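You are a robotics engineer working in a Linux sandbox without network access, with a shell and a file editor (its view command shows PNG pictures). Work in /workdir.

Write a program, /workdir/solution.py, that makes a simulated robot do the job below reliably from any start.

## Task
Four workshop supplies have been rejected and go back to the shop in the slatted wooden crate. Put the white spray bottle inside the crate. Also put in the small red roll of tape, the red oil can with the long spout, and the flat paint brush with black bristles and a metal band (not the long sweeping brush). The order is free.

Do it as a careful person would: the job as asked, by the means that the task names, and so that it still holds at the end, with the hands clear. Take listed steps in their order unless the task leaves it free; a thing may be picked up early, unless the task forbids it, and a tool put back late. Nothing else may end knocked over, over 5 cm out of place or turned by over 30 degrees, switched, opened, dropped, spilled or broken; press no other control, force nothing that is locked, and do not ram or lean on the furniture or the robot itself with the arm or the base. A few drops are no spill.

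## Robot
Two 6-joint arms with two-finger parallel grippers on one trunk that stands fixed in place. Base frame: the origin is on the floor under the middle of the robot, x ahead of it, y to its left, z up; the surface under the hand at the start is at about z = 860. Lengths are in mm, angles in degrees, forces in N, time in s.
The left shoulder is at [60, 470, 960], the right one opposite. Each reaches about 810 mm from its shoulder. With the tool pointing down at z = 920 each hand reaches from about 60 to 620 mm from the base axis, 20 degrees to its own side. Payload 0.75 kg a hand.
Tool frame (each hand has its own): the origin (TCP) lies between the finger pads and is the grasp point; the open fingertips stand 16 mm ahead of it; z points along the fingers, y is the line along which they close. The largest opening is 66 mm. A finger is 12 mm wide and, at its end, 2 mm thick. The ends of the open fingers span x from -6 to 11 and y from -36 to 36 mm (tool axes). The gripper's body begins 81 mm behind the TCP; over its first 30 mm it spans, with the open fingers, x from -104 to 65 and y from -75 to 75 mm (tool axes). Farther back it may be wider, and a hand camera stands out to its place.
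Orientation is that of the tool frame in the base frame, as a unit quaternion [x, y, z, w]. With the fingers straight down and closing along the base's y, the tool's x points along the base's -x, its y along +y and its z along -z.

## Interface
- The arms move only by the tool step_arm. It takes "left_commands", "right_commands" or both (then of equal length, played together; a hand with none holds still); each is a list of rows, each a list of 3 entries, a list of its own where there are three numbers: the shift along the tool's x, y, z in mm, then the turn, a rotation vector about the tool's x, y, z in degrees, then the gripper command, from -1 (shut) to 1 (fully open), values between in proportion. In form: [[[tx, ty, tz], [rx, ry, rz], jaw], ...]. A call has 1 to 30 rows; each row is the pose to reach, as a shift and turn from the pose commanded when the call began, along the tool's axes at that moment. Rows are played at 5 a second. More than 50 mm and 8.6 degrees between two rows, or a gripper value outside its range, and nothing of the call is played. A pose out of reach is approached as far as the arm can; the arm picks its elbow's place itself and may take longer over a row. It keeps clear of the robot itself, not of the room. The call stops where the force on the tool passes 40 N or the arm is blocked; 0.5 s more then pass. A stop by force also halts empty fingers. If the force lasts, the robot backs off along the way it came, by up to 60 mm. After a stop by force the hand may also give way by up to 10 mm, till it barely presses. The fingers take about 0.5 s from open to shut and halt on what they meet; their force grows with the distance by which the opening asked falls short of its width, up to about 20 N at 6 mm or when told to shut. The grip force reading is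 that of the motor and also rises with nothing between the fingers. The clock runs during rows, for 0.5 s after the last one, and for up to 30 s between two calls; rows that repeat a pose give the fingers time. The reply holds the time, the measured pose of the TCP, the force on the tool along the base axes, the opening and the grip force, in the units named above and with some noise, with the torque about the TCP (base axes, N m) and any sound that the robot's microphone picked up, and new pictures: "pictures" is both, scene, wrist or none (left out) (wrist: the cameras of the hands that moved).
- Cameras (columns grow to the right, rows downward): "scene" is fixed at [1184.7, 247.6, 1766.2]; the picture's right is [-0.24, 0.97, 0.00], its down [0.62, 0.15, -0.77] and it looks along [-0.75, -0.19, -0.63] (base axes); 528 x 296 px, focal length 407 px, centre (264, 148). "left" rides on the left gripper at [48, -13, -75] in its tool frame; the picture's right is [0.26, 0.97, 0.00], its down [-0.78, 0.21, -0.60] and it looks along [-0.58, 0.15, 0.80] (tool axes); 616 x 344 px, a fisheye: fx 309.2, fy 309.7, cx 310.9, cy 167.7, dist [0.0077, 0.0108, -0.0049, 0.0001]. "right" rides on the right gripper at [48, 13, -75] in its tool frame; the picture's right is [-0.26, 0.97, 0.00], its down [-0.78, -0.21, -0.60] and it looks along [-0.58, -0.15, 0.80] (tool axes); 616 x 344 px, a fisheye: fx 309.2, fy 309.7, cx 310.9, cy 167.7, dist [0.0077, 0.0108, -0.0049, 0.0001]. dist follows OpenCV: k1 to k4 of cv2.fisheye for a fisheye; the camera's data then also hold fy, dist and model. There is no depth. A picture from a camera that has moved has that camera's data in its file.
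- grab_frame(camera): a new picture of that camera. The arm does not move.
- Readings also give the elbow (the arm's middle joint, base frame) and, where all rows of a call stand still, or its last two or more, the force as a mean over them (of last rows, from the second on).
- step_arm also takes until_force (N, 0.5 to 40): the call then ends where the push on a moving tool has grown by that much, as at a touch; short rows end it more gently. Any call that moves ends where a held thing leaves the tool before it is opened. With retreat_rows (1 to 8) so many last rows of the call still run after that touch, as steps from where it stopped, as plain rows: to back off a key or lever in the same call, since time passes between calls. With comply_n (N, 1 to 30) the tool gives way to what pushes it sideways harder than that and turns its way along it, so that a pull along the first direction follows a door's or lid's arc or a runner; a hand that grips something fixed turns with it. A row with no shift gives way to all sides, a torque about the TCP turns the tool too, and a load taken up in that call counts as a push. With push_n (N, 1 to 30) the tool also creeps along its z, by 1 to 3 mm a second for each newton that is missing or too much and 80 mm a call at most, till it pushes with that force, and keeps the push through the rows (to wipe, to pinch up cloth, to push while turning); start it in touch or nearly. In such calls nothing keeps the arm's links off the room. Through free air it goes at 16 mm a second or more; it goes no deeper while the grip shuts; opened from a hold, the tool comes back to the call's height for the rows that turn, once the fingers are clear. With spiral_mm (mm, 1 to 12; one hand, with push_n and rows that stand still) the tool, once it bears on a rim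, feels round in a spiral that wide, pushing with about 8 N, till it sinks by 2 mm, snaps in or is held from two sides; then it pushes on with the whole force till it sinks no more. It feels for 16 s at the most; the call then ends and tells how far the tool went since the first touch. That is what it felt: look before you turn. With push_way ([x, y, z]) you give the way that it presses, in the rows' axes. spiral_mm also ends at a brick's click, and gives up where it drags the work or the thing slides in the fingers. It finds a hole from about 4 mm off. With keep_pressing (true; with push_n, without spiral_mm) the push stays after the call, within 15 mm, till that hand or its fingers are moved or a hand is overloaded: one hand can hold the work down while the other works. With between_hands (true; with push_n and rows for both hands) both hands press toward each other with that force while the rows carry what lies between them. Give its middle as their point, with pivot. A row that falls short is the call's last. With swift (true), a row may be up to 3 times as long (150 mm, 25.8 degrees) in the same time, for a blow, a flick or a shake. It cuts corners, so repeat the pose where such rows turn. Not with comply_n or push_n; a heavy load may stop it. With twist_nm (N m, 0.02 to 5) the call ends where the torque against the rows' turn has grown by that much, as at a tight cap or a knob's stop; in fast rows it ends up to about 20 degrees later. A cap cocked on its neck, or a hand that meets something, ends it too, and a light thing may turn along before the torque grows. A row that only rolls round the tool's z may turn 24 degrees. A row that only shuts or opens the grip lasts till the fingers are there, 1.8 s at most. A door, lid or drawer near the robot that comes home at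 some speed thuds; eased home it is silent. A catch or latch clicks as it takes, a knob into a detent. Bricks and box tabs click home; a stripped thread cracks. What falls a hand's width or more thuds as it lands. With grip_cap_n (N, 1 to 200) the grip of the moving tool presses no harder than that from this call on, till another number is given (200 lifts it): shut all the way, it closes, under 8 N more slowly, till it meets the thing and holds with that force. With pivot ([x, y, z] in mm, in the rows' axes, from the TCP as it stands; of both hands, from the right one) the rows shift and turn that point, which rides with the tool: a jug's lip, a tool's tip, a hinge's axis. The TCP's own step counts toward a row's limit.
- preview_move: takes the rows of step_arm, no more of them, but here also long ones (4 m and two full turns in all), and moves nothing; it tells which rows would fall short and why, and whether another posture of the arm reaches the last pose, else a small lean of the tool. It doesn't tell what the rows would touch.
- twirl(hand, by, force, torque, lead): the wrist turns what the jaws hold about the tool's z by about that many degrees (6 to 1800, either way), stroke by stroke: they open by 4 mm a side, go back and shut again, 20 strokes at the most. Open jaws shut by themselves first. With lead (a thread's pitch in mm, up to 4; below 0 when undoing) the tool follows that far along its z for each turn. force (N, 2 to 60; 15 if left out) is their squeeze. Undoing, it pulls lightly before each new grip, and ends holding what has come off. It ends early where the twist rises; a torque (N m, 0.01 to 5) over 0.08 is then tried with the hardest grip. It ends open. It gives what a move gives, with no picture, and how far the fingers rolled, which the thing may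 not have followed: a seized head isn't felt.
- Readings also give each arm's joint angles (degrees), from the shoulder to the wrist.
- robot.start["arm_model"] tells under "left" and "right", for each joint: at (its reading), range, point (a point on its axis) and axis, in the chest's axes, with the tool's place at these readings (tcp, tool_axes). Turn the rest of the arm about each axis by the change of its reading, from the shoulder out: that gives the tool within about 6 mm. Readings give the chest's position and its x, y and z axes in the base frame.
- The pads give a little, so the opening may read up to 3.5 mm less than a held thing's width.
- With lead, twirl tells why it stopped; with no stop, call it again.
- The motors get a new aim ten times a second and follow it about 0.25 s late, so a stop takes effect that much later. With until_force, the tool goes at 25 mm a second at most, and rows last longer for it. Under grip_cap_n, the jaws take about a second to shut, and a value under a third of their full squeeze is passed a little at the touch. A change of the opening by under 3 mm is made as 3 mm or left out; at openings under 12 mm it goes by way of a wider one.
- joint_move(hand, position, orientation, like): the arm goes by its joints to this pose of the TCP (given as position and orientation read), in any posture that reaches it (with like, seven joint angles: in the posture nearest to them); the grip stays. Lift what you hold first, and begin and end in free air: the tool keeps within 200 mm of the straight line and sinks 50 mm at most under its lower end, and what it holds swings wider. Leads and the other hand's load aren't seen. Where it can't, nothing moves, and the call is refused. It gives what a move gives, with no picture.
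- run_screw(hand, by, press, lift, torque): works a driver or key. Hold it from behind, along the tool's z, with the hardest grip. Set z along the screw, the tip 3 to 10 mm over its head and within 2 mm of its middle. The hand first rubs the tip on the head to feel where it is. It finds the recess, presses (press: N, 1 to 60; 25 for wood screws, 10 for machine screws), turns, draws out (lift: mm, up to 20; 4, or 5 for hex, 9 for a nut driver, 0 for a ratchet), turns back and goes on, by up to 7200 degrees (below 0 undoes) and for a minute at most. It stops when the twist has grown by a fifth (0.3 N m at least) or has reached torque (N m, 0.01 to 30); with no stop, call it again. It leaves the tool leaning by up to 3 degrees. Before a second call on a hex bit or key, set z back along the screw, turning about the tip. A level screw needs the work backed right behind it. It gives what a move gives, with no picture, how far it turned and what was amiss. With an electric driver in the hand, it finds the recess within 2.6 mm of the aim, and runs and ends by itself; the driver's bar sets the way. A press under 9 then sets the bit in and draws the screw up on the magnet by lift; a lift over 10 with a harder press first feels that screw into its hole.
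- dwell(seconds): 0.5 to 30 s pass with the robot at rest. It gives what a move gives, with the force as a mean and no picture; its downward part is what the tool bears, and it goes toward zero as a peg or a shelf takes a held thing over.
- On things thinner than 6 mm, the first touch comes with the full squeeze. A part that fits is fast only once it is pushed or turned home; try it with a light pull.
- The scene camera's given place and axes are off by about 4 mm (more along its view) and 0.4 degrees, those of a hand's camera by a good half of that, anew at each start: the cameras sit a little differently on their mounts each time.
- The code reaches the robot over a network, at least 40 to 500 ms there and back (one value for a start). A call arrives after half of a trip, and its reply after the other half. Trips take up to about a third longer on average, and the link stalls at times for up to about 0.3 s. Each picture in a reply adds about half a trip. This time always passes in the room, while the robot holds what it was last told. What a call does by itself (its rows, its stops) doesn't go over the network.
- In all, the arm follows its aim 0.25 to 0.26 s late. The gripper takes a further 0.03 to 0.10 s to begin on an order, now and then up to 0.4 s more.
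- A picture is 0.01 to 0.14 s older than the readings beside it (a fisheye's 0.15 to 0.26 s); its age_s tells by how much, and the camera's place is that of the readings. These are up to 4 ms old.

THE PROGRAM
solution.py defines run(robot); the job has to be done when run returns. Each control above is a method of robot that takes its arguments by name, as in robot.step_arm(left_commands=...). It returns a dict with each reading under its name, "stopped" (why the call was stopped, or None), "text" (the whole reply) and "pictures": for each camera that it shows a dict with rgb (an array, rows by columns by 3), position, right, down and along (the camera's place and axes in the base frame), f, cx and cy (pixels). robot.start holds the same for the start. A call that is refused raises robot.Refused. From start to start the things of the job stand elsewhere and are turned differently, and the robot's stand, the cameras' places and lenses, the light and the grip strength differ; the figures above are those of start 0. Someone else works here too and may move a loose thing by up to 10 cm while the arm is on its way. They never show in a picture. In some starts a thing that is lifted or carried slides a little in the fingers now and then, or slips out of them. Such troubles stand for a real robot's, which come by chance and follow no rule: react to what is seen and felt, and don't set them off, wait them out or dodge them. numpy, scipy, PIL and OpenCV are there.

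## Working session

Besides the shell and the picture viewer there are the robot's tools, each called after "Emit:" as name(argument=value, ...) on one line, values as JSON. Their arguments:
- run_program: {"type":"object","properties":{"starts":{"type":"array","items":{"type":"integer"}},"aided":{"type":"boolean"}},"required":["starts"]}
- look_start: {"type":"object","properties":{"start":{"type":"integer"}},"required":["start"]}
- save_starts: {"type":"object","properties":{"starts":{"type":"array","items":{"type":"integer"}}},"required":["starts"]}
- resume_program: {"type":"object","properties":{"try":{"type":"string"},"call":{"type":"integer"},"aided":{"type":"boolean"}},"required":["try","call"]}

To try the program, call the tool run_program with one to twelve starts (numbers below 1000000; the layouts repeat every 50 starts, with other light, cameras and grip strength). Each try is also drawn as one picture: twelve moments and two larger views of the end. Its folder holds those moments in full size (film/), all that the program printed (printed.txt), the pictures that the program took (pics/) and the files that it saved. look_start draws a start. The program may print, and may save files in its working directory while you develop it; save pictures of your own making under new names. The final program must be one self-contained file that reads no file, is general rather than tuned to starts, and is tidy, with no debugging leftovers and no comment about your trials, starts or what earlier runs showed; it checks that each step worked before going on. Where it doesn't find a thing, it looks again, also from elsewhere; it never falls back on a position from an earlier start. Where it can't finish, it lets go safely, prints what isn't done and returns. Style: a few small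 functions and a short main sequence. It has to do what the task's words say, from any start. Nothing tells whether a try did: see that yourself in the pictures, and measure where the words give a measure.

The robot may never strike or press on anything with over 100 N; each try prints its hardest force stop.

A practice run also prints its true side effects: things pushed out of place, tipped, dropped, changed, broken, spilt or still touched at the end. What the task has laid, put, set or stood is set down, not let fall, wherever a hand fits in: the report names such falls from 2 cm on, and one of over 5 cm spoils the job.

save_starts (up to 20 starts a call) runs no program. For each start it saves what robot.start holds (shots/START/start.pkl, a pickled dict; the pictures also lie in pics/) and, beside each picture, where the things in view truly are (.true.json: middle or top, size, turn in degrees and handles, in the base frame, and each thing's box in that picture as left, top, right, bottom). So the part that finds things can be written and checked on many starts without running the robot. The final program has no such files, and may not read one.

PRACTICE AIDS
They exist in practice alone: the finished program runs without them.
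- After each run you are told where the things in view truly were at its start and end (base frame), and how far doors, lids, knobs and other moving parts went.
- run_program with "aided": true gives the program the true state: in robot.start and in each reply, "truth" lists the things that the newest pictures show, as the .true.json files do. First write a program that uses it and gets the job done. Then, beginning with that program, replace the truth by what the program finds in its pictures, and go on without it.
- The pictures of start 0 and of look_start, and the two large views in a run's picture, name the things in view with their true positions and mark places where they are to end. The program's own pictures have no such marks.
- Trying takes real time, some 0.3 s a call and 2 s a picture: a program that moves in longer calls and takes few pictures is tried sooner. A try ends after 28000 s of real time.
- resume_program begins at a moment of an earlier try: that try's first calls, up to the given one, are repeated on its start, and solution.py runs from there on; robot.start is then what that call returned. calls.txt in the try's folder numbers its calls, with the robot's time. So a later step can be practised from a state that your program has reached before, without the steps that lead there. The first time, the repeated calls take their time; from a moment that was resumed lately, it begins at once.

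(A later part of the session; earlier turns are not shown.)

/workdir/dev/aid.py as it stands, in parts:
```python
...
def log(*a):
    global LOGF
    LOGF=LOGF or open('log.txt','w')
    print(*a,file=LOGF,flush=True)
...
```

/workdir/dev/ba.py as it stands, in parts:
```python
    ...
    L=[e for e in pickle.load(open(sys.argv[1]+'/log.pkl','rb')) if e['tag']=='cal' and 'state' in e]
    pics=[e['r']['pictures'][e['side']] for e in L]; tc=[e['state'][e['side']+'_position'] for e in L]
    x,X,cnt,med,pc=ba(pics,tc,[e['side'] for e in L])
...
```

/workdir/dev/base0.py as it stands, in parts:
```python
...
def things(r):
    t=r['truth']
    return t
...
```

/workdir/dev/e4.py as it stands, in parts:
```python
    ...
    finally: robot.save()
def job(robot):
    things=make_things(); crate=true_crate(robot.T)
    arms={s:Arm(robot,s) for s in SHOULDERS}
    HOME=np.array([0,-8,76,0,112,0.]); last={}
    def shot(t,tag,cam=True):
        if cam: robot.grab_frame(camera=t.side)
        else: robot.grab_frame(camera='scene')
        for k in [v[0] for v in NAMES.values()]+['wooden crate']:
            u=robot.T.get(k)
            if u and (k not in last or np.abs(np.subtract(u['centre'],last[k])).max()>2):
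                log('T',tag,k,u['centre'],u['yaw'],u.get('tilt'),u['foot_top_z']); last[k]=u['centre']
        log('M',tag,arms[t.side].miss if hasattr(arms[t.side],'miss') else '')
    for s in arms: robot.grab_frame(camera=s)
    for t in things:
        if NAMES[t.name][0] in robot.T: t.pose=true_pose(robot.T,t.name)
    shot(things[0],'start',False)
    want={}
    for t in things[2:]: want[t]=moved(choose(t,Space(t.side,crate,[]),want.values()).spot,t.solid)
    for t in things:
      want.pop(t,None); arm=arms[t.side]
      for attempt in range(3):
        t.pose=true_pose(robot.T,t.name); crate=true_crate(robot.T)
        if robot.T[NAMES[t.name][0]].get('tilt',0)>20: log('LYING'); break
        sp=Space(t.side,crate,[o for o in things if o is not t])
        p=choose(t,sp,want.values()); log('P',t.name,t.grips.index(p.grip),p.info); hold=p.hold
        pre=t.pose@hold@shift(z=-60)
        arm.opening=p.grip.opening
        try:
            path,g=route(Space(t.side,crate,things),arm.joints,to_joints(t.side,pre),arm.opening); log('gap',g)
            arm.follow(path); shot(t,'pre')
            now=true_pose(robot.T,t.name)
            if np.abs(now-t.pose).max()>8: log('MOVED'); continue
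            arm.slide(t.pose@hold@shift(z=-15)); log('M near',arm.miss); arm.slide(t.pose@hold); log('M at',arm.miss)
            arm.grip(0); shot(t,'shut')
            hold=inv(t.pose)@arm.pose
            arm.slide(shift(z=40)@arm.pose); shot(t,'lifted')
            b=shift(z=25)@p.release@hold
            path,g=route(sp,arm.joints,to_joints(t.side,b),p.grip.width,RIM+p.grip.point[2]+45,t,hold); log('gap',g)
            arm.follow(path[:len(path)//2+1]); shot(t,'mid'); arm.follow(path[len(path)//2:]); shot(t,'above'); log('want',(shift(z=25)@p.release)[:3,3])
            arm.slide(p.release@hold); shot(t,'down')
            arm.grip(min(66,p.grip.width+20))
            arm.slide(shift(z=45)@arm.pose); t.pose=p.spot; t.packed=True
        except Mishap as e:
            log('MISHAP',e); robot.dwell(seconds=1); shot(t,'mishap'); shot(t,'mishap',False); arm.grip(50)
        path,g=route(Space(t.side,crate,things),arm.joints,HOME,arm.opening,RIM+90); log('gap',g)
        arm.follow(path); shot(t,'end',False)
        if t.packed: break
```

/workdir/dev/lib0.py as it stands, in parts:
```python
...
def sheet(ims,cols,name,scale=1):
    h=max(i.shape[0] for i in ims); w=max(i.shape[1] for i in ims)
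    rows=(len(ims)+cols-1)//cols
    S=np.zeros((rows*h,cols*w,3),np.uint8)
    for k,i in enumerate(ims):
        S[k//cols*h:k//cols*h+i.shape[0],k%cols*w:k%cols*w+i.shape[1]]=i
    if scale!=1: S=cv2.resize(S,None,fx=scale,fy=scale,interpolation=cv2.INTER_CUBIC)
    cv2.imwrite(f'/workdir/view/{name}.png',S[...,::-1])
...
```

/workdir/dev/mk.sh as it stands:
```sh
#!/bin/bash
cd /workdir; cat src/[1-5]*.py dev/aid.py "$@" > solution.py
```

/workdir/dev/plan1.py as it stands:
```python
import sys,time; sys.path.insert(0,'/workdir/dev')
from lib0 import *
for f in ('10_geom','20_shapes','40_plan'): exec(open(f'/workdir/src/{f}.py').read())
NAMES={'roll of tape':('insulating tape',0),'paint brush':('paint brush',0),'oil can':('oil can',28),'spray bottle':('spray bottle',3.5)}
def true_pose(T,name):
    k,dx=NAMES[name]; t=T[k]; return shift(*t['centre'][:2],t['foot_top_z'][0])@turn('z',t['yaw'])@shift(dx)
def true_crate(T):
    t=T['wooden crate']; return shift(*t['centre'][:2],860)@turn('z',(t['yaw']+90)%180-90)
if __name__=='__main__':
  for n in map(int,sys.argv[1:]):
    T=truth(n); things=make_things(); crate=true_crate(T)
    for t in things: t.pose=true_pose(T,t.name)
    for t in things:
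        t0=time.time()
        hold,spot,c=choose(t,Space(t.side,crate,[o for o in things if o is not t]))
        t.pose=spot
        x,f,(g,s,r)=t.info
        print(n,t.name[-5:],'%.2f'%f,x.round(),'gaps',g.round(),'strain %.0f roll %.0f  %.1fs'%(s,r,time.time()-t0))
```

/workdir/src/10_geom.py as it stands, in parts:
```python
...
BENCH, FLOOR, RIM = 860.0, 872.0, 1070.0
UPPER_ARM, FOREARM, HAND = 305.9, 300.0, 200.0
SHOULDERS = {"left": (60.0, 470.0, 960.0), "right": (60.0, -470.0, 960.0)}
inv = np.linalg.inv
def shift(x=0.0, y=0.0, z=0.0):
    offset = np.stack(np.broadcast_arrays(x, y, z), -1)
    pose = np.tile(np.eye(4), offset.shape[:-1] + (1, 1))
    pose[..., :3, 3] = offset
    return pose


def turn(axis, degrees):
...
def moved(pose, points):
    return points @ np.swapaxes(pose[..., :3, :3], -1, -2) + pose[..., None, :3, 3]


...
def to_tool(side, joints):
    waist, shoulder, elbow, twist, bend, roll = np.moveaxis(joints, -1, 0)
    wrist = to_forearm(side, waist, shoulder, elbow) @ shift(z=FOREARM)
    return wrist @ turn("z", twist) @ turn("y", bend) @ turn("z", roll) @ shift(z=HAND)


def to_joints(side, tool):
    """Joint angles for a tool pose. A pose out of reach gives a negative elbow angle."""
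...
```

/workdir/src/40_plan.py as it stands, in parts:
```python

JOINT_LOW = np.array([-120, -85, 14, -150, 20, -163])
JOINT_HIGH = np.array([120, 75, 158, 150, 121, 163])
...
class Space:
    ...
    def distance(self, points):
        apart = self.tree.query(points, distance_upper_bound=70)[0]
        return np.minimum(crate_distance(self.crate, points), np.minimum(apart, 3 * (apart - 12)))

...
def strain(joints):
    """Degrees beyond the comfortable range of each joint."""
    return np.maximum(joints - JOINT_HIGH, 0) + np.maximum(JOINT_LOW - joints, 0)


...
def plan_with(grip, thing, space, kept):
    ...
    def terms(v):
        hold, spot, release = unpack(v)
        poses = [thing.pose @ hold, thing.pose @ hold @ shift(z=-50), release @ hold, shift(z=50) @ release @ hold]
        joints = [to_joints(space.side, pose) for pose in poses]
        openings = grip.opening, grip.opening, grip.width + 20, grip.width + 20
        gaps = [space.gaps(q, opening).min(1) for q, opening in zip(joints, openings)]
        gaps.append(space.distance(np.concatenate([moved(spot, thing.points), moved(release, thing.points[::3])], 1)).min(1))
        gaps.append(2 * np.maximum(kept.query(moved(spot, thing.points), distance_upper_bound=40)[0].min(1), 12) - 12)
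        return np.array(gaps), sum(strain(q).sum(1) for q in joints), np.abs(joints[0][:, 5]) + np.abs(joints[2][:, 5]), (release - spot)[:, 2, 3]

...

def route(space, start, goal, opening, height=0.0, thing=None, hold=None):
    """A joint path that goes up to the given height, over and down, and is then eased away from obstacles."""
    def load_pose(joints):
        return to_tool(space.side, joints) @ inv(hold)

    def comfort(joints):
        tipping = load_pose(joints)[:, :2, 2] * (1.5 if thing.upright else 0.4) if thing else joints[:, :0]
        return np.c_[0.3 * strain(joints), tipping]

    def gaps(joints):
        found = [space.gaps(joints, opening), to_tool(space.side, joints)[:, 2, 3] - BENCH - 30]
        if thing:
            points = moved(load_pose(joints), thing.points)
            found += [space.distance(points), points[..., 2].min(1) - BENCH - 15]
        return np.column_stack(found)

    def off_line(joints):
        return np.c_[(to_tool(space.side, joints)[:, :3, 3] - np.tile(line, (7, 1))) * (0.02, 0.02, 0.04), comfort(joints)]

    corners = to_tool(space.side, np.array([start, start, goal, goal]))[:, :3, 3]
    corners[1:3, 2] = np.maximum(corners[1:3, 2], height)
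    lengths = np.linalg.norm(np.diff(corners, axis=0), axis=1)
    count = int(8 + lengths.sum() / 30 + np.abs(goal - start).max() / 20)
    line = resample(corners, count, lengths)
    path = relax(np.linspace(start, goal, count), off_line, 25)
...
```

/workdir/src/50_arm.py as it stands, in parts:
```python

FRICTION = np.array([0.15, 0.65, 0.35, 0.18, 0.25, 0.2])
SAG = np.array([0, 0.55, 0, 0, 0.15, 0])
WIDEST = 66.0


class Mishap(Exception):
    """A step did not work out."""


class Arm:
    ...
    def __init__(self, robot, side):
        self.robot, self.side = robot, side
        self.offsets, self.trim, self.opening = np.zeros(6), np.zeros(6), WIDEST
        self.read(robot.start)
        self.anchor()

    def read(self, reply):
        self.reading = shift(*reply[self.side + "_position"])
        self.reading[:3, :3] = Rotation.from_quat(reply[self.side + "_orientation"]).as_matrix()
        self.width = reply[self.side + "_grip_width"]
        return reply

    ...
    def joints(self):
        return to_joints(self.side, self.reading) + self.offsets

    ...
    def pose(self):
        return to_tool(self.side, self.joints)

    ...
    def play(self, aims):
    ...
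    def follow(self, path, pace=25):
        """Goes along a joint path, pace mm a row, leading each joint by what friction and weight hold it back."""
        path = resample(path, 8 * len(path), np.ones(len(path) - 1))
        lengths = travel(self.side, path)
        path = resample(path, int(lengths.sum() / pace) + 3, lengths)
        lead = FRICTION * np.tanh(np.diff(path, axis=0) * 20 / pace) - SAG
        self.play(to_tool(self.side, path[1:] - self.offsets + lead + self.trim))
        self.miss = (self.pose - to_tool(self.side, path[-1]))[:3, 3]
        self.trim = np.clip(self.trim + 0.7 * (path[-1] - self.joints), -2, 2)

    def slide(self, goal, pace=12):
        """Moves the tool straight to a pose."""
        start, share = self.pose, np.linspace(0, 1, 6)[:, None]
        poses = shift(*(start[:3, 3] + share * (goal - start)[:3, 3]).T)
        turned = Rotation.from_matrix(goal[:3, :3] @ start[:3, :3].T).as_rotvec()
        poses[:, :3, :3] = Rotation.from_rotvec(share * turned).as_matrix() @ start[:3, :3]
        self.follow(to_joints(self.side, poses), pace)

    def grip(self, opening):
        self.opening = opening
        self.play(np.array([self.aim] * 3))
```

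```bash
cd /workdir; for n in 1 2 5 8 13 19; do echo == $n; grep -h -E "MOVED|MISHAP|LYING|stopped|sound|heard|Trace" runs/006_start$n/log.txt | cut -c1-250; done; grep -E "^(T|P|gap|want|MO|MI)" runs/006_start5/log.txt | cut -c1-150
```

```text
== 1
MOVED
MOVED
== 2
== 5
MOVED
   #84 step_arm right 19 t 171.1 p [ 444.8  -23.1 1175.6] f [-18.3 -19.  -22.3] w 23.8 33.2 stopped in row 13 (right hand): the force on the tool passed its limit at 40 N (the readings are from after the stop); the commanded pose is now the measured 
MISHAP stopped in row 13 (right hand): the force on the tool passed its limit at 40 N (the readings are from after the stop); the commanded pose is now the measured one
== 8
== 13
== 19
T start insulating tape [451.0, -344.0, 869.0] -1.0 0 [860.0, 879.0]
T start paint brush [387.0, 480.0, 868.0] 128.0 0 [860.0, 877.0]
T start oil can [393.0, 263.0, 953.0] -170.0 0 [860.0, 1046.0]
T start spray bottle [347.0, -270.0, 995.0] 171.0 0 [860.0, 1130.0]
T start wooden crate [520.0, 10.0, 965.0] -180.0 0 [860.0, 1070.0]
P roll of tape 0 (array([  0. ,  14.8, 162.6, -60.8, -51.1,  55.2,  13. ,   0. ]), [array([72. , 63.4, 17.9, 25.4, 59.2, 12. ]), array(0.), array(160.
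gap 39.937164987420175
T pre insulating tape [395.0, -359.0, 869.0] -1.0 0 [860.0, 879.0]
MOVED
P roll of tape 0 (array([  0.8,  15.7, 154.7, -60.4, -49.7,  54. ,  13.9,   0. ]), [array([45.8, 71. , 18.4, 25.6, 60.8, 12. ]), array(0.), array(153.
gap 42.929080408340944
T shut insulating tape [396.0, -364.0, 869.0] -7.0 0 [860.0, 879.0]
T lifted insulating tape [394.0, -364.0, 905.0] -7.0 1 [894.0, 915.0]
gap 19.162467925501005
T mid insulating tape [474.0, -207.0, 1140.0] -56.0 14 [1122.0, 1158.0]
T above insulating tape [457.0, -38.0, 934.0] -107.0 5 [921.0, 946.0]
want [459.6 -39.7 910.9]
T down insulating tape [457.0, -39.0, 897.0] -107.0 5 [884.0, 909.0]
gap 25.392383607917168
T end insulating tape [458.0, -39.0, 881.0] -109.0 0 [872.0, 891.0]
P paint brush 1 (array([  0.1,  17.2,   0. ,  -4.6,  14.6, -13.6,   9.9,   7.9]), [array([74.9, 67.8, 22.5, 26.7, 35.4, 12. ]), array(0.), array(184.)
gap 46.95445737160435
T lifted paint brush [381.0, 479.0, 893.0] 127.0 3 [878.0, 907.0]
gap 14.99787491099812
T mid paint brush [491.0, 284.0, 1150.0] 31.0 11 [1122.0, 1178.0]
T above paint brush [513.0, 27.0, 906.0] -15.0 16 [867.0, 944.0]
want [515.4  24.6 908.1]
T down paint brush [518.0, 24.0, 895.0] -14.0 10 [867.0, 922.0]
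gap 27.37501086701279
T end paint brush [517.0, 24.0, 880.0] -15.0 0 [872.0, 889.0]
P oil can 1 (array([ 0.8, 15.1,  0. , 21. , 86.8,  1.2,  0. , 11.3]), [array([25.3, 58.2, 18.9, 30.8, 15.2, 52.6]), array(0.), array(101.7), array(7.6
gap 39.16465266834777
T lifted oil can [391.0, 264.0, 983.0] -171.0 2 [887.0, 1078.0]
gap 13.650408133398628
T mid oil can [362.0, 140.0, 1231.0] 126.0 5 [1131.0, 1332.0]
T above oil can [546.0, 93.0, 991.0] 176.0 4 [892.0, 1090.0]
want [541.   96.8 904.6]
T down oil can [546.0, 94.0, 965.0] 177.0 4 [867.0, 1064.0]
gap 27.084812562803293
T end oil can [540.0, 89.0, 965.0] 176.0 0 [872.0, 1058.0]
P spray bottle 0 (array([   1.2,   45.1,    0. , -139.8,  -28.5,   89.8,    0. ,    0. ]), [array([88.9, 87.5, 47.7, 92. , 22.9,  inf]), array(0.), ar
gap 26.985999270240224
T lifted spray bottle [346.0, -271.0, 1029.0] 171.0 2 [893.0, 1165.0]
gap 17.505789664759618
T mid spray bottle [366.0, -115.0, 1244.0] -132.0 6 [1104.0, 1384.0]
MISHAP stopped in row 13 (right hand): the force on the tool passed its limit at 40 N (the readings are from after the stop); the commanded pose is no
T mishap spray bottle [448.0, -25.0, 1047.0] -119.0 6 [907.0, 1188.0]
gap 88.97578698471794
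T end insulating tape [460.0, -35.0, 881.0] -108.0 0 [872.0, 891.0]
T end spray bottle [448.0, -28.0, 1026.0] -119.0 0 [891.0, 1161.0]
P spray bottle 0 (array([  1.2,  57.3,   0. ,  42.9, -82.8,   2.7,   0. ,   0. ]), [array([55.6, 84.6, 52.3, 92.4, 29.4,  inf]), array(0.), array(84.4
gap 26.18575549829673
T shut spray bottle [445.0, -26.0, 1026.0] -118.0 2 [890.0, 1162.0]
T lifted spray bottle [445.0, -27.0, 1054.0] -118.0 2 [918.0, 1190.0]
gap 21.999999999999773
T mid spray bottle [493.0, -9.0, 1131.0] -141.0 2 [994.0, 1268.0]
T above spray bottle [568.0, -66.0, 1039.0] -177.0 3 [900.0, 1177.0]
want [562.9 -72.8 897. ]
T down spray bottle [569.0, -66.0, 1009.0] -177.0 3 [871.0, 1147.0]
gap 35.284525061486846
T end spray bottle [576.0, -72.0, 1007.0] -177.0 0 [872.0, 1142.0]
```

```bash
cd /workdir; grep -A22 "P spray bottle" runs/006_start5/log.txt | head -24 | cut -c1-170; grep -B4 MOVED runs/006_start1/log.txt | cut -c1-150; grep -E "^T start" runs/006_start1/log.txt; echo; for n in 1 2 5 8 13 19; do for k in "pre" near at lifted above down; do grep -E "^M $k" runs/006_start$n/log.txt | sed 's/M [a-z]* //' | tr '\n' ' '; echo $k; done; done | head -24
```

```text
P spray bottle 0 (array([   1.2,   45.1,    0. , -139.8,  -28.5,   89.8,    0. ,    0. ]), [array([88.9, 87.5, 47.7, 92. , 22.9,  inf]), array(0.), array(126.7), array(0.
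gap 26.985999270240224
   #73 step_arm right 16 t 153.1 p [ 298.2 -265.5 1155.8] f [-0.4  0.1  4.4] w 66.0 0.1  
   #74 grab_frame {'camera': 'right'}
M pre [ 2.2 -3.6  1.8]
   #75 step_arm right 5 t 155.2 p [ 326.2 -267.5 1122. ] f [-2.2  0.   7. ] w 66.0 0.1  
M near [-1.3 -0.6 -0.2]
   #76 step_arm right 3 t 156.5 p [ 336.5 -267.8 1112.4] f [-1.9  1.7  6.5] w 66.0 0.0  
M at [-1.4  0.8  0.8]
   #77 step_arm right 3 t 158.2 p [ 337.6 -268.  1111.2] f [0.  1.7 6.3] w 24.0 32.8  
   #78 grab_frame {'camera': 'right'}
M shut [-1.4  0.8  0.8]
   #79 step_arm right 5 t 160.2 p [ 336.4 -268.  1144.7] f [ -5.1 -12.1 -17.4] w 23.8 33.4  
   #80 grab_frame {'camera': 'right'}
T lifted spray bottle [346.0, -271.0, 1029.0] 171.0 2 [893.0, 1165.0]
M lifted [-1.2  0.  -6.5]
gap 17.505789664759618
   #81 step_arm right 20 t 166.4 p [ 337.2 -146.2 1371.9] f [4.4 4.9 4. ] w 23.8 32.9  
   #82 step_arm right 1 t 167.5 p [ 346.9 -129.3 1370.1] f [4.7 6.  8.6] w 23.8 32.8  
   #83 grab_frame {'camera': 'right'}
T mid spray bottle [366.0, -115.0, 1244.0] -132.0 6 [1104.0, 1384.0]
M mid [ 5.8  3.9 -9.2]
   #84 step_arm right 19 t 171.1 p [ 444.8  -23.1 1175.6] f [-18.3 -19.  -22.3] w 23.8 33.2 stopped in row 13 (right hand): the force on the tool passed its limit at 40 N
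--
   #26 step_arm left 13 t 51.5 p [264.8 398.3 933.9] f [ 4.7 -1.   1.7] w 48.1 0.1  
   #27 grab_frame {'camera': 'left'}
T pre paint brush [321.0, 313.0, 868.0] -31.0 0 [860.0, 877.0]
M pre [ 0.   0.8 -0.8]
MOVED
--
   #28 step_arm left 7 t 58.4 p [270.  343.7 936.9] f [1.  1.9 2.9] w 48.1 0.0  
   #29 grab_frame {'camera': 'left'}
T pre paint brush [322.0, 276.0, 868.0] -32.0 0 [860.0, 877.0]
M pre [ 0.5 -0.2  2.1]
MOVED
T start insulating tape [430.0, -562.0, 869.0] -96.0 0 [860.0, 879.0]
T start paint brush [319.0, 371.0, 868.0] -26.0 0 [860.0, 877.0]
T start oil can [358.0, 167.0, 953.0] -175.0 0 [860.0, 1046.0]
T start spray bottle [338.0, -323.0, 995.0] 143.0 0 [860.0, 1130.0]
T start wooden crate [470.0, -90.0, 965.0] -180.0 0 [860.0, 1070.0]

[0.2 0.9 0.8] [ 0.   0.8 -0.8] [ 0.5 -0.2  2.1] [-0.7  0.8 -0.4] [0.2 0.6 1.9] [-1.7 -3.3  3.5] pre
[-0.4  0.1 -1.4] [-1.6 -0.8 -1. ] [-0.8 -1.   0.2] [ 0.7  1.5 -1.7] near
[-0.9 -0.3  1.4] [-0.7 -0.4 -0.1] [-0.8  1.  -0.6] [-0.   1.4 -2.4] at
[-2.7  1.1 -7.9] [-0.8  1.8 -3.7] [  0.4   0.8 -10.3] [-2.6 -0.2 -6.1] lifted
[ 1.3  0.9 -3. ] [1.7 0.6 2.9] [2.5 0.3 1.2] [  1.1   1.2 -11.8] above
[-0.5  2.3  2.8] [ 0.9  0.2 -0.7] [ 1.2  1.4 -7.5] [1.6 0.7 3.4] down
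[1.  0.6 1.3] [-0.4  0.6 -1. ] [0.8 2.4 0.7] [-3.8 -0.8  5.3] pre
[-2.1  0.3 -2. ] [-0.5 -0.7 -0.1] [  0.5   0.3 -12.5] [ 0.7 -0.8 -0. ] near
[ 0.4 -0.4  1. ] [-0.2 -1.2  0.5] [ 0.3  0.5 -2.3] [-0.4 -0.8 -3.3] at
[-2.7 -0.2 -5.7] [-1.1  1.2 -5.7] [-0.7  0.4 -9.1] [ -1.2  -0.8 -11.3] lifted
[2.  1.3 3.2] [0.6 0.5 0.7] [-2.6 -3.5  2.4] [ 0.8  0.7 -5.5] above
[-0.4  0.   1.5] [0.9 0.6 2. ] [ -0.5  -1.  -13.3] [1.9 0.8 7. ] down
[ 1.3 -1.  -1.2] [-1.6  1.4 -3.6] [-1.1 -1.  -3.5] [ 2.2 -1.2  2.3] [ 2.2 -3.6  1.8] [-4.3  4.8 13.8] pre
[ 0.7 -1.8  1.8] [ 1.1 -0.1  2.4] [-0.5 -1.5  2.1] [-1.3 -0.6 -0.2] [-3.4  3.1 -0.7] near
[-0.2 -0.6  0.3] [ 0.8 -0.9  2. ] [-1.1 -0.7 -0.4] [-1.4  0.8  0.8] [-2.7  0.5  1. ] at
[-1.9  0.5 -4.9] [ -3.8   1.5 -12.4] [ -0.5   1.9 -10.2] [-1.2  0.  -6.5] [ -0.8  -0.1 -11.9] lifted
[-0.3  2.2 14.6] [ 1.   1.8 -0.9] [ 0.4 -3.3 -1.7] [0.7 2.1 0.1] above
[-0.6  1.2  2. ] [ 3.3 -1.1  3.4] [-0.2 -2.9 -2.4] [ 2.2  3.2 -8.2] down
[1.1 0.8 1.4] [0.8 1.1 0.3] [-1.1  0.8  4.9] [-1.8 -3.4  2.9] pre
[-0.7  0.2 -0.4] [-1.1  1.  -0.9] [ 0.2 -1.4  1. ] [-0.2 -0.  -1.4] near
[-0.7  0.2 -0.4] [-0.3 -1.5  0.9] [-0.7 -1.1  0.7] [0.2 0.  1.2] at
[-2.8  0.5 -5.9] [-2.   2.5 -6.6] [ -1.7   1.2 -15.3] [-1.6 -1.1 -8.9] lifted
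[2.1 1.6 1.6] [ 2.3 -2.   4.2] [-1.9 -5.4  2.7] [  1.    1.8 -12.8] above
[1.5 1.7 5.1] [0.  1.4 0.9] [-1.8 -1.8  5.4] [1.6 1.8 4.4] down
```

```bash
cd /workdir; cat > dev/fr2.py <<'E'
import sys; sys.path.insert(0,'/workdir/dev')
from lib0 import *
exec(open('/workdir/src/10_geom.py').read())
np.set_printoptions(precision=2)
def P(p,q):
    T=np.eye(4); T[:3,:3]=Rot.from_quat(q).as_matrix(); T[:3,3]=p; return T
D=[]
for n in (1,2,5,8,13,19):
    L=pickle.load(open(f'/workdir/runs/006_start{n}/log.pkl','rb')); aim={}; last={}
    for name,kw,r in L:
        if name=='joint_move': s=kw['hand']; aim[s]=P(kw['position'],kw['orientation']); last[s]=to_joints(s,aim[s])
        if name!='step_arm': continue
        s='left' if 'left_commands' in kw else 'right'
        A=[aim[s]]+[aim[s]@P(a,Rot.from_rotvec(b,degrees=True).as_quat()) for a,b,c in kw[s+'_commands']]
        rd=P(r[s+'_position'],r[s+'_orientation']); q=to_joints(s,rd); C=to_joints(s,np.array(A))
        aim[s]=rd if r['stopped'] else A[-1]
        load=0 if r[s+'_finger_force']<10 else {0:'x'}.get(9,r[s+'_grip_width'])
        D.append(dict(n=n,s=s,C=C,q=q,q0=last[s],f=np.array(r[s+'_force']),w=load,z=rd[2,3],st=r['stopped'],T=rd)); last[s]=q
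for lo,hi in ((0,18),(18,22),(22,26),(26,32),(32,40),(40,60),(60,180)):
    F=[np.linalg.norm(d['f']) for d in D if lo<d['q'][2]<=hi]
    if F: print('elbow',lo,hi,len(F),np.mean(F).round(),np.max(F).round())
print([(d['q'].round(),d['C'][:,2].round()) for d in D if d['st']])
for j in range(6):
    A=[];b=[]
    for d in D:
        v=d['C'][-1,j]-d['C'][max(0,len(d['C'])-4),j]; v2=d['C'][-1,j]-d['C'][-2,j]
        if d['st'] or abs(v)<1.5 or v*v2<=0: continue
        q=np.radians(d['q']); sh=np.array(SHOULDERS[d['s']]); T=d['T']
        rad=np.array([np.cos(q[0]),np.sin(q[0]),0]); e=UPPER_ARM*np.sin(q[1]); w=e+FOREARM*np.sin(q[1]+q[2]); t=(T[:3,3]-sh)@rad
        lever={1:t,2:t-e,4:t-w}.get(j,0)/500
        can=d['w']>0 and d['s']=='left' and (d['w']>35 or d['w']<12); bot=d['s']=='right' and d['w']>20
        A.append([np.sign(v),1,{1:w,2:w-e,4:t-w}.get(j,0)/500,lever*can,lever*bot,np.sign(v)*{1:w,2:w-e,4:t-w}.get(j,0)/500]); b.append(d['q'][j]-d['C'][-1,j])
    A,b=np.array(A),np.array(b); s=np.linalg.lstsq(A,b,rcond=None)[0]; print(j,len(b),s,(A@s-b).std().round(2),b.std().round(2))
E
python3 dev/fr2.py
```

```text
elbow 0 18 20 20.0 37.0
elbow 18 22 12 28.0 34.0
elbow 22 26 13 16.0 35.0
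elbow 26 32 18 20.0 39.0
elbow 32 40 34 21.0 35.0
elbow 40 60 75 14.0 30.0
elbow 60 180 176 11.0 23.0
[(array([ 46.,  36.,  32.,  11.,  71., -15.]), array([13., 14., 14., 14., 15., 16., 18., 19., 20., 21., 25., 29., 33., 37., 41., 43., 45., 47., 48., 50.]))]
0 134 [-0.19 -0.02  0.    0.    0.    0.  ] 0.26 0.33
1 203 [-0.31 -0.06  1.3   0.58  0.81 -0.84] 0.49 1.04
2 246 [-0.15  0.13  0.75  0.43  0.22 -0.79] 0.65 0.87
3 115 [-0.2   0.05  0.    0.    0.    0.  ] 0.5 0.54
4 242 [-0.36 -0.14  0.7   0.16  1.67  0.24] 0.51 0.66
5 140 [-0.26  0.01  0.    0.    0.    0.  ] 0.28 0.38
```

```bash
cd /workdir; cat >> dev/fr2.py <<'E'
for d in D:
    if d['st']: print(to_tool(d['s'],d['C'])[:,:3,3].round(), d['T'][:3,3])
E
python3 dev/fr2.py | tail -21; python3 - <<'E'
import pickle
L=pickle.load(open('/workdir/runs/006_start5/log.pkl','rb')); print(L[83][2]['text'][:900])
E
```

```text
5 140 [-0.26  0.01  0.    0.    0.    0.  ] 0.28 0.38
[[ 343. -136. 1384.]
 [ 354. -123. 1386.]
 [ 368. -107. 1377.]
 [ 379.  -92. 1364.]
 [ 390.  -79. 1348.]
 [ 400.  -68. 1330.]
 [ 409.  -58. 1312.]
 [ 417.  -49. 1293.]
 [ 425.  -40. 1274.]
 [ 432.  -32. 1255.]
 [ 435.  -33. 1245.]
 [ 433.  -34. 1238.]
 [ 429.  -37. 1235.]
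 [ 423.  -41. 1234.]
 [ 417.  -46. 1232.]
 [ 412.  -47. 1226.]
 [ 403.  -40. 1215.]
 [ 396.  -34. 1193.]
 [ 387.  -30. 1176.]
 [ 378.  -27. 1160.]] [ 444.8  -23.1 1175.6]
time: 171.1
left_position: [295.3, 469.9, 1181.1]
left_orientation: [0.0, 1.0, 0.001, 0.005]
left_force: [-1.8, 1.3, -2.3]
left_moment: [-0.1, -0.34, -0.04]
left_grip_width: 27.6
left_finger_force: 0.1
left_joint angles: [0.1, -19.3, 0.0, 86.1, -0.1, 112.6, 0.0]
left_elbow: [17.0, 470.0, 1263.1]
right_position: [444.8, -23.1, 1175.6]
right_orientation: [-0.469, 0.803, 0.19, 0.315]
right_force: [-18.3, -19.0, -22.3]
right_moment: [0.31, -0.08, -0.01]
right_grip_width: 23.8
right_finger_force: 33.2
right_joint angles: [45.7, 24.7, 0.0, 43.1, 11.4, 70.5, -14.6]
right_elbow: [184.8, -342.0, 1208.0]
right joints allow a turn about the tool's z of: [190.0, -160.0]
chest position: [0.1, 0.1, 960.0]
chest axes: [[1.0, -0.0001, -0.0001], [0.0001, 1.0, 0.0], [0.0001, 0.0, 1.0]]
stops so far: 1, the hardest at 40 N
stopped in row 13 (right hand): the force on the tool passed its limit at 40 N (the 
```

```bash
cd /workdir; for n in 1 2 8 13 19; do grep -E "^T (mid|above|down) (spray|oil|paint)" runs/006_start$n/log.txt | awk '{printf "%s %s t%s | ", $2,$4,$9}'; echo; done; cat > dev/fm.py <<'E'
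import sys; sys.path.insert(0,'/workdir/dev')
from lib0 import *
import glob
op=[];sh=[]
for d in glob.glob('/workdir/runs/006_*'):
    L=pickle.load(open(d+'/log.pkl','rb')); w={'left':66,'right':66}
    for name,kw,r in L:
        for s in w:
            if s+'_grip_width' in r: w[s]=r[s+'_grip_width']
        for s,p in r.get('pictures',{}).items():
            if s in w and w[s]>65: op.append(p['rgb'] if s=='left' else np.roll(p['rgb'][:,::-1],6,1))
for d in glob.glob('/workdir/runs/004_*'):
    for e in pickle.load(open(d+'/log.pkl','rb')):
        if e['tag']=='cal' and 'state' in e:
            p=e['r']['pictures'][e['side']]; sh.append(p['rgb'] if e['side']=='left' else np.roll(p['rgb'][:,::-1],6,1))
ims=[]
for A in (sh,op):
    im=(255*(np.mean(A,0)/255)**.6).astype(np.uint8); im=cv2.resize(im,None,fx=1.5,fy=1.5)
    for v in range(0,616,50):
        cv2.line(im,(int(v*1.5),0),(int(v*1.5),999),(0,200,255)); cv2.line(im,(0,int(v*1.5)),(999,int(v*1.5)),(0,200,255)); cv2.putText(im,str(v),(int(v*1.5)+2,12),0,.45,(255,255,0)); cv2.putText(im,str(v),(2,int(v*1.5)-2),0,.45,(255,255,0))
    ims.append(im)
sheet(ims,2,'a'); print(len(sh),len(op))
E
python3 dev/fm.py
```

```text
mid brush t4 | above brush t8 | down brush t8 | mid can t4 | above can t4 | down can t4 | mid bottle t0 | above bottle t2 | down bottle t3 | 
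mid bottle t7 | above bottle t0 | mid brush t2 | above brush t12 | down brush t9 | mid can t3 | above can t4 | down can t4 | mid bottle t1 | above bottle t1 | down bottle t1 | 
mid brush t4 | above brush t7 | down brush t6 | mid can t4 | above can t3 | down can t2 | mid bottle t2 | above bottle t1 | down bottle t1 | 
mid brush t3 | above brush t10 | down brush t8 | mid can t2 | above can t14 | down can t12 | mid bottle t1 | above bottle t1 | down bottle t0 | 
mid brush t1 | above brush t9 | down brush t8 | mid can t1 | above can t2 | down can t2 | mid bottle t3 | above bottle t4 | down bottle t4 | 
120 24
```

View /workdir/view/a.png

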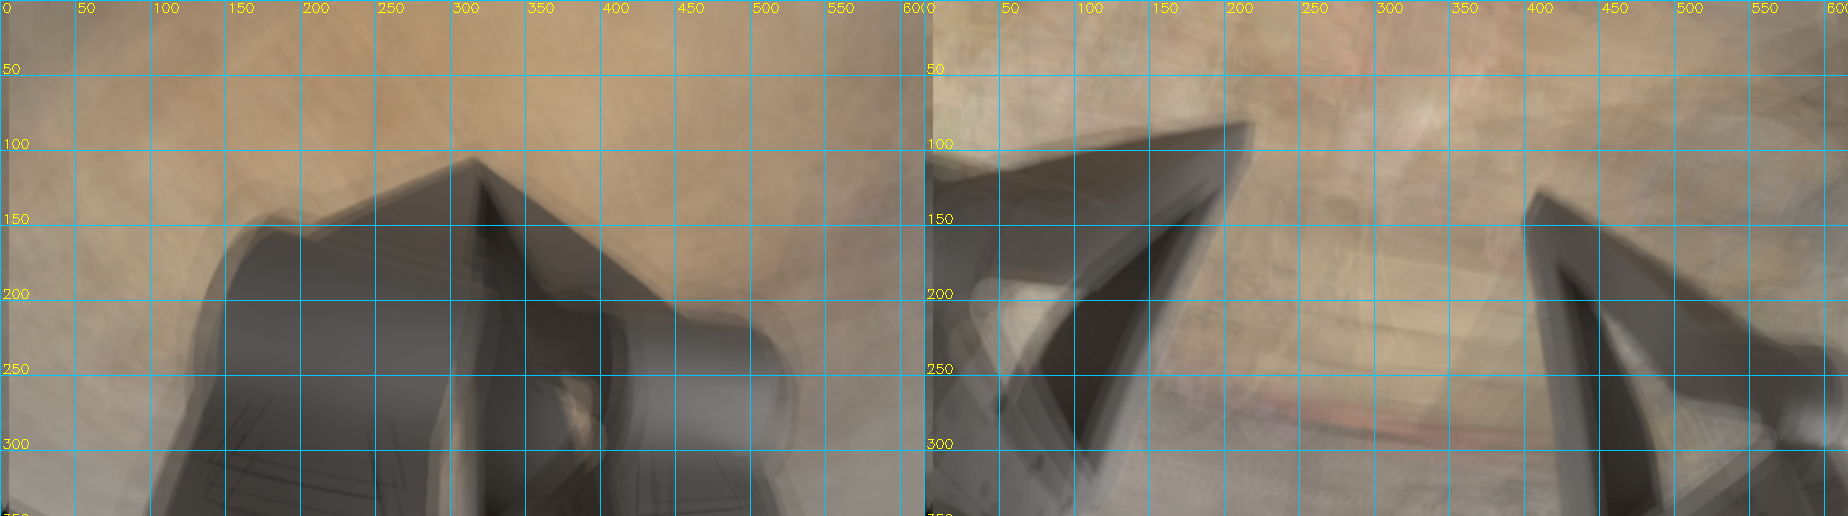

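```bash
cd /workdir; python3 - <<'E'
s=open('src/40_plan.py').read()
s=s.replace("JOINT_LOW = np.array([-120, -85, 14, -150, 20, -163])","JOINT_LOW = np.array([-120, -85, 16, -150, 20, -163])")
s=s.replace('''    return np.maximum(joints - JOINT_HIGH, 0) + np.maximum(JOINT_LOW - joints, 0)
''','''    beyond = np.maximum(joints - JOINT_HIGH, 0) + np.maximum(JOINT_LOW - joints, 0)
    beyond[..., 2] += np.maximum(36 - joints[..., 2], 0) ** 2 / 150
    return beyond
''')
s=s.replace('''        return np.array(gaps), sum(strain(q).sum(1) for q in joints),''','''        aloft = sum(strain(to_joints(space.side, shift(z=210) @ pose)).sum(1) for pose in poses[::2])
        return np.array(gaps), sum(strain(q).sum(1) for q in joints) + 0.02 * aloft * thing.upright,''')
old=s[s.index("def route("):s.index("    def off_line(")]
new='''def route(space, start, goal, opening, height=0.0, thing=None, hold=None):
    """A joint path that goes up to the given height, over and down, and is then eased away from obstacles."""
    def comfort(joints):
        if not thing:
            return 0.3 * strain(joints)
        tipping = (to_tool(space.side, joints) @ inv(hold))[:, 2, :2]
        return np.c_[0.3 * strain(joints), tipping * ((1.0, 2.0) if thing.upright else (0.5, 0.4))]

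    def gaps(joints):
        tool = to_tool(space.side, joints)
        found = [space.gaps(joints, opening), tool[:, 2, 3] - BENCH - 30]
        if thing:
            points = swaying(thing, tool, hold)
            found += [space.distance(points), points[..., 2].min(1) - BENCH - 15]
        return np.column_stack(found)

'''
s=s.replace(old,new)
s=s.replace('''def route(space''','''def swaying(thing, tool, hold):
    """Points of a carried thing, half of them as gripped and half as they would hang after turning in the pads."""
    pads = hold[:3, 3] + 8 * hold[:3, 2]
    gripped = tool @ inv(hold) @ shift(*pads)
    droop = np.degrees(np.arctan2(gripped[:, 2, 0], gripped[:, 2, 2])) if thing.upright else max(0, -pads[0] / 7)
    return np.concatenate([moved(gripped, thing.points[::2] - pads),
                           moved(gripped @ turn("y", droop), thing.points[1::2] - pads)], 1)


def route(space''')
open('src/40_plan.py','w').write(s)
s=open('src/50_arm.py').read()
s=s.replace('''FRICTION = np.array([0.15, 0.65, 0.35, 0.18, 0.25, 0.2])
SAG = np.array([0, 0.55, 0, 0, 0.15, 0])
''','''FRICTION = np.array([0.19, 0.3, 0.17, 0.2, 0.25, 0.25])
''')
s=s.replace('''class Mishap(''','''def lag(path, load):
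    """Degrees by which each joint trails its command along a path, through weight and through friction."""
    slopes = np.sin(np.radians(np.cumsum(path[1:, [1, 2, 4]], axis=1))) * (UPPER_ARM, FOREARM, HAND)
    levers = np.cumsum(slopes[:, ::-1], axis=1)[:, ::-1] / 500
    sag = np.zeros_like(path[1:])
    sag[:, [1, 2, 4]] = (levers - levers[:, 2:] * (0.75, 0.7, 0)) * (1.15, 0.8, 0.4) + load * levers * (0.6, 0.4, 1.2)
    return (FRICTION + 0.65 * np.abs(sag)) * np.tanh(np.diff(path, axis=0) / 0.15) - sag


class Mishap(''')
s=s.replace("self.offsets, self.trim, self.opening = np.zeros(6), np.zeros(6), WIDEST","self.offsets, self.trim, self.opening, self.load = np.zeros(6), np.zeros(6), WIDEST, 0.0")
old=s[s.index("        lead = FRICTION"):s.index("    def slide(")]
s=s.replace(old,'''        self.play(to_tool(self.side, path[1:] - self.offsets + lag(path, self.load) + self.trim))
        self.miss = (self.pose - to_tool(self.side, path[-1]))[:3, 3]
        self.trim = np.clip(0.8 * self.trim + 0.6 * (path[-1] - self.joints), -1, 1)

''')
open('src/50_arm.py','w').write(s)
s=open('dev/e4.py').read()
s=s.replace("    for s in arms: robot.grab_frame(camera=s)\n",'''    shot(things[0],'start',False)
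    for s,arm in arms.items():
        sg=1 if s=='left' else -1
        for x,y,z,az,tilt in TOUR:
            goal=to_joints(s,shift(x,sg*y,z)@turn('z',sg*az)@turn('y',180-tilt))
            if z==TOUR[0][2] and x==TOUR[0][0]: arm.slide(shift(z=40)@arm.pose,30)
            arm.follow(np.array([arm.joints,goal]),40); shot(things[s=='left'],'tour')
''')
s=s.replace("def job(robot):","TOUR=[(280,140,1235,-25,22),(420,190,1225,-75,15),(290,300,1215,-10,8),(440,560,1195,-95,0),(260,620,1195,-45,0),(170,470,1200,10,0)]\ndef job(robot):")
s=s.replace("        arm.opening=p.grip.opening\n","        arm.opening=66\n").replace("            arm.slide(t.pose@hold@shift(z=-15))","            arm.opening=p.grip.opening; arm.slide(t.pose@hold@shift(z=-15))")
s=s.replace("hold=inv(t.pose)@arm.pose\n","hold=inv(t.pose)@arm.pose; arm.load=1.0*t.upright\n").replace("arm.grip(min(66,p.grip.width+20))","arm.grip(min(66,p.grip.width+20)); arm.load=0")
s=s.replace("t.pose=p.spot; t.packed=True","t.pose=p.spot; t.packed=True; arm.grip(66); shot(t,'after')").replace("arm.grip(50)","arm.load=0; arm.grip(66)")
s=s.replace("shot(t,'shut')","pass").replace("shot(t,'down')","log('M down',arm.miss)").replace("arm.follow(path[:len(path)//2+1]); shot(t,'mid'); arm.follow(path[len(path)//2:]);","arm.follow(path[:len(path)//2+1]); shot(t,'mid',False); arm.follow(path[len(path)//2:]);").replace("shot(t,'lifted')","log('M lifted',arm.miss)")
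open('dev/e4.py','w').write(s)
E
cat > dev/tour.py <<'E'
from plan1 import *
TOUR=[(300,470,1200,0,0),(280,140,1235,-25,22),(420,190,1225,-75,15),(290,300,1215,-10,8),(440,560,1195,-95,0),(260,620,1195,-45,0),(170,470,1200,10,0)]
Q=np.array([to_joints('left',shift(x,y,z)@turn('z',az)@turn('y',180-t)) for x,y,z,az,t in TOUR]); print(Q.round())
for a,b in zip(Q,Q[1:]): print(to_tool('left',np.linspace(a,b,20))[:,2,3].min().round(),end=' ')
E
cd dev; python3 tour.py; cd ..; dev/mk.sh dev/e4.py
```

```text
[[  0.  -5.  68.   0. 117.   0.]
 [-63.  16.  40.  14. 106. -32.]
 [-34.  45.  -5. -13. 128.  33.]
 [-39.  -0.  61.   4. 112. -27.]
 [ 13.  27.  30.  -0. 123. 108.]
 [ 37.  -4.  68.  -0. 116.  82.]
 [  0. -27.  83.   0. 124. -10.]]
1200.0 1215.0 1215.0 1195.0 1195.0 1195.0 
```

```bash
cd /workdir; cat > dev/tour.py <<'E'
from plan1 import *
Q=np.array([(0,-5,68,0,117,0),(-60,12,44,10,105,-30),(-33,22,32,-10,108,30),(-36,-3,63,0,114,-35),(13,24,34,0,118,105),(37,-4,68,0,116,82),(0,-27,83,0,120,-10)],float)
T=to_tool('left',Q); print(T[:,:3,3].round(), T[:,:3,2].round(2))
for a,b in zip(Q,Q[1:]): print(to_tool('left',np.linspace(a,b,20))[:,2,3].min().round(),end=' ')
E
cd dev; python3 tour.py; cd ..; python3 - <<'E'
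s=open('dev/e4.py').read()
old=s[s.index("        sg=1 if"):s.index("    for t in things:\n        if NAMES")]
s=s.replace(old,'''        for q in TOUR:
            arm.follow(np.array([arm.joints,q*(1 if s=='left' else np.array([-1,1,1,-1,1,-1]))]),40); shot(things[s=='left'],'tour')
''')
old=s[s.index("TOUR=["):s.index("def job(")]
s=s.replace(old,"TOUR=np.array([(0,-5,68,0,117,0),(-60,12,44,10,105,-30),(-33,22,32,-10,108,30),(-36,-3,63,0,114,-35),(13,24,34,0,118,105),(37,-4,68,0,116,82),(0,-27,83,0,120,-10)],float)\n")
s=s.replace("HOME=np.array([0,-8,76,0,112,0.])","HOME=TOUR[0]")
open('dev/e4.py','w').write(s)
E
dev/mk.sh dev/e4.py; cat > dev/rep.sh <<'E'
for d in /workdir/runs/$1_*; do echo == $(basename $d); grep -h -E "MOVED|MISHAP|LYING|sound|heard|Trace|Error" $d/log.txt | cut -c1-200;  grep -E "^T (tour|pre) " $d/log.txt | cut -c1-120; done
E
chmod +x dev/rep.sh
```

```text
[[ 301.  470. 1201.]
 [ 277.  161. 1240.]
 [ 392.  215. 1232.]
 [ 274.  314. 1217.]
 [ 443.  558. 1199.]
 [ 258.  619. 1197.]
 [ 184.  470. 1201.]] [[ 0.   0.  -1. ]
 [ 0.3 -0.2 -0.9]
 [ 0.2 -0.3 -0.9]
 [ 0.1 -0.1 -1. ]
 [ 0.1  0.  -1. ]
 [-0.  -0.  -1. ]
 [ 0.1  0.  -1. ]]
1201.0 1232.0 1217.0 1199.0 1197.0 1197.0 
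```

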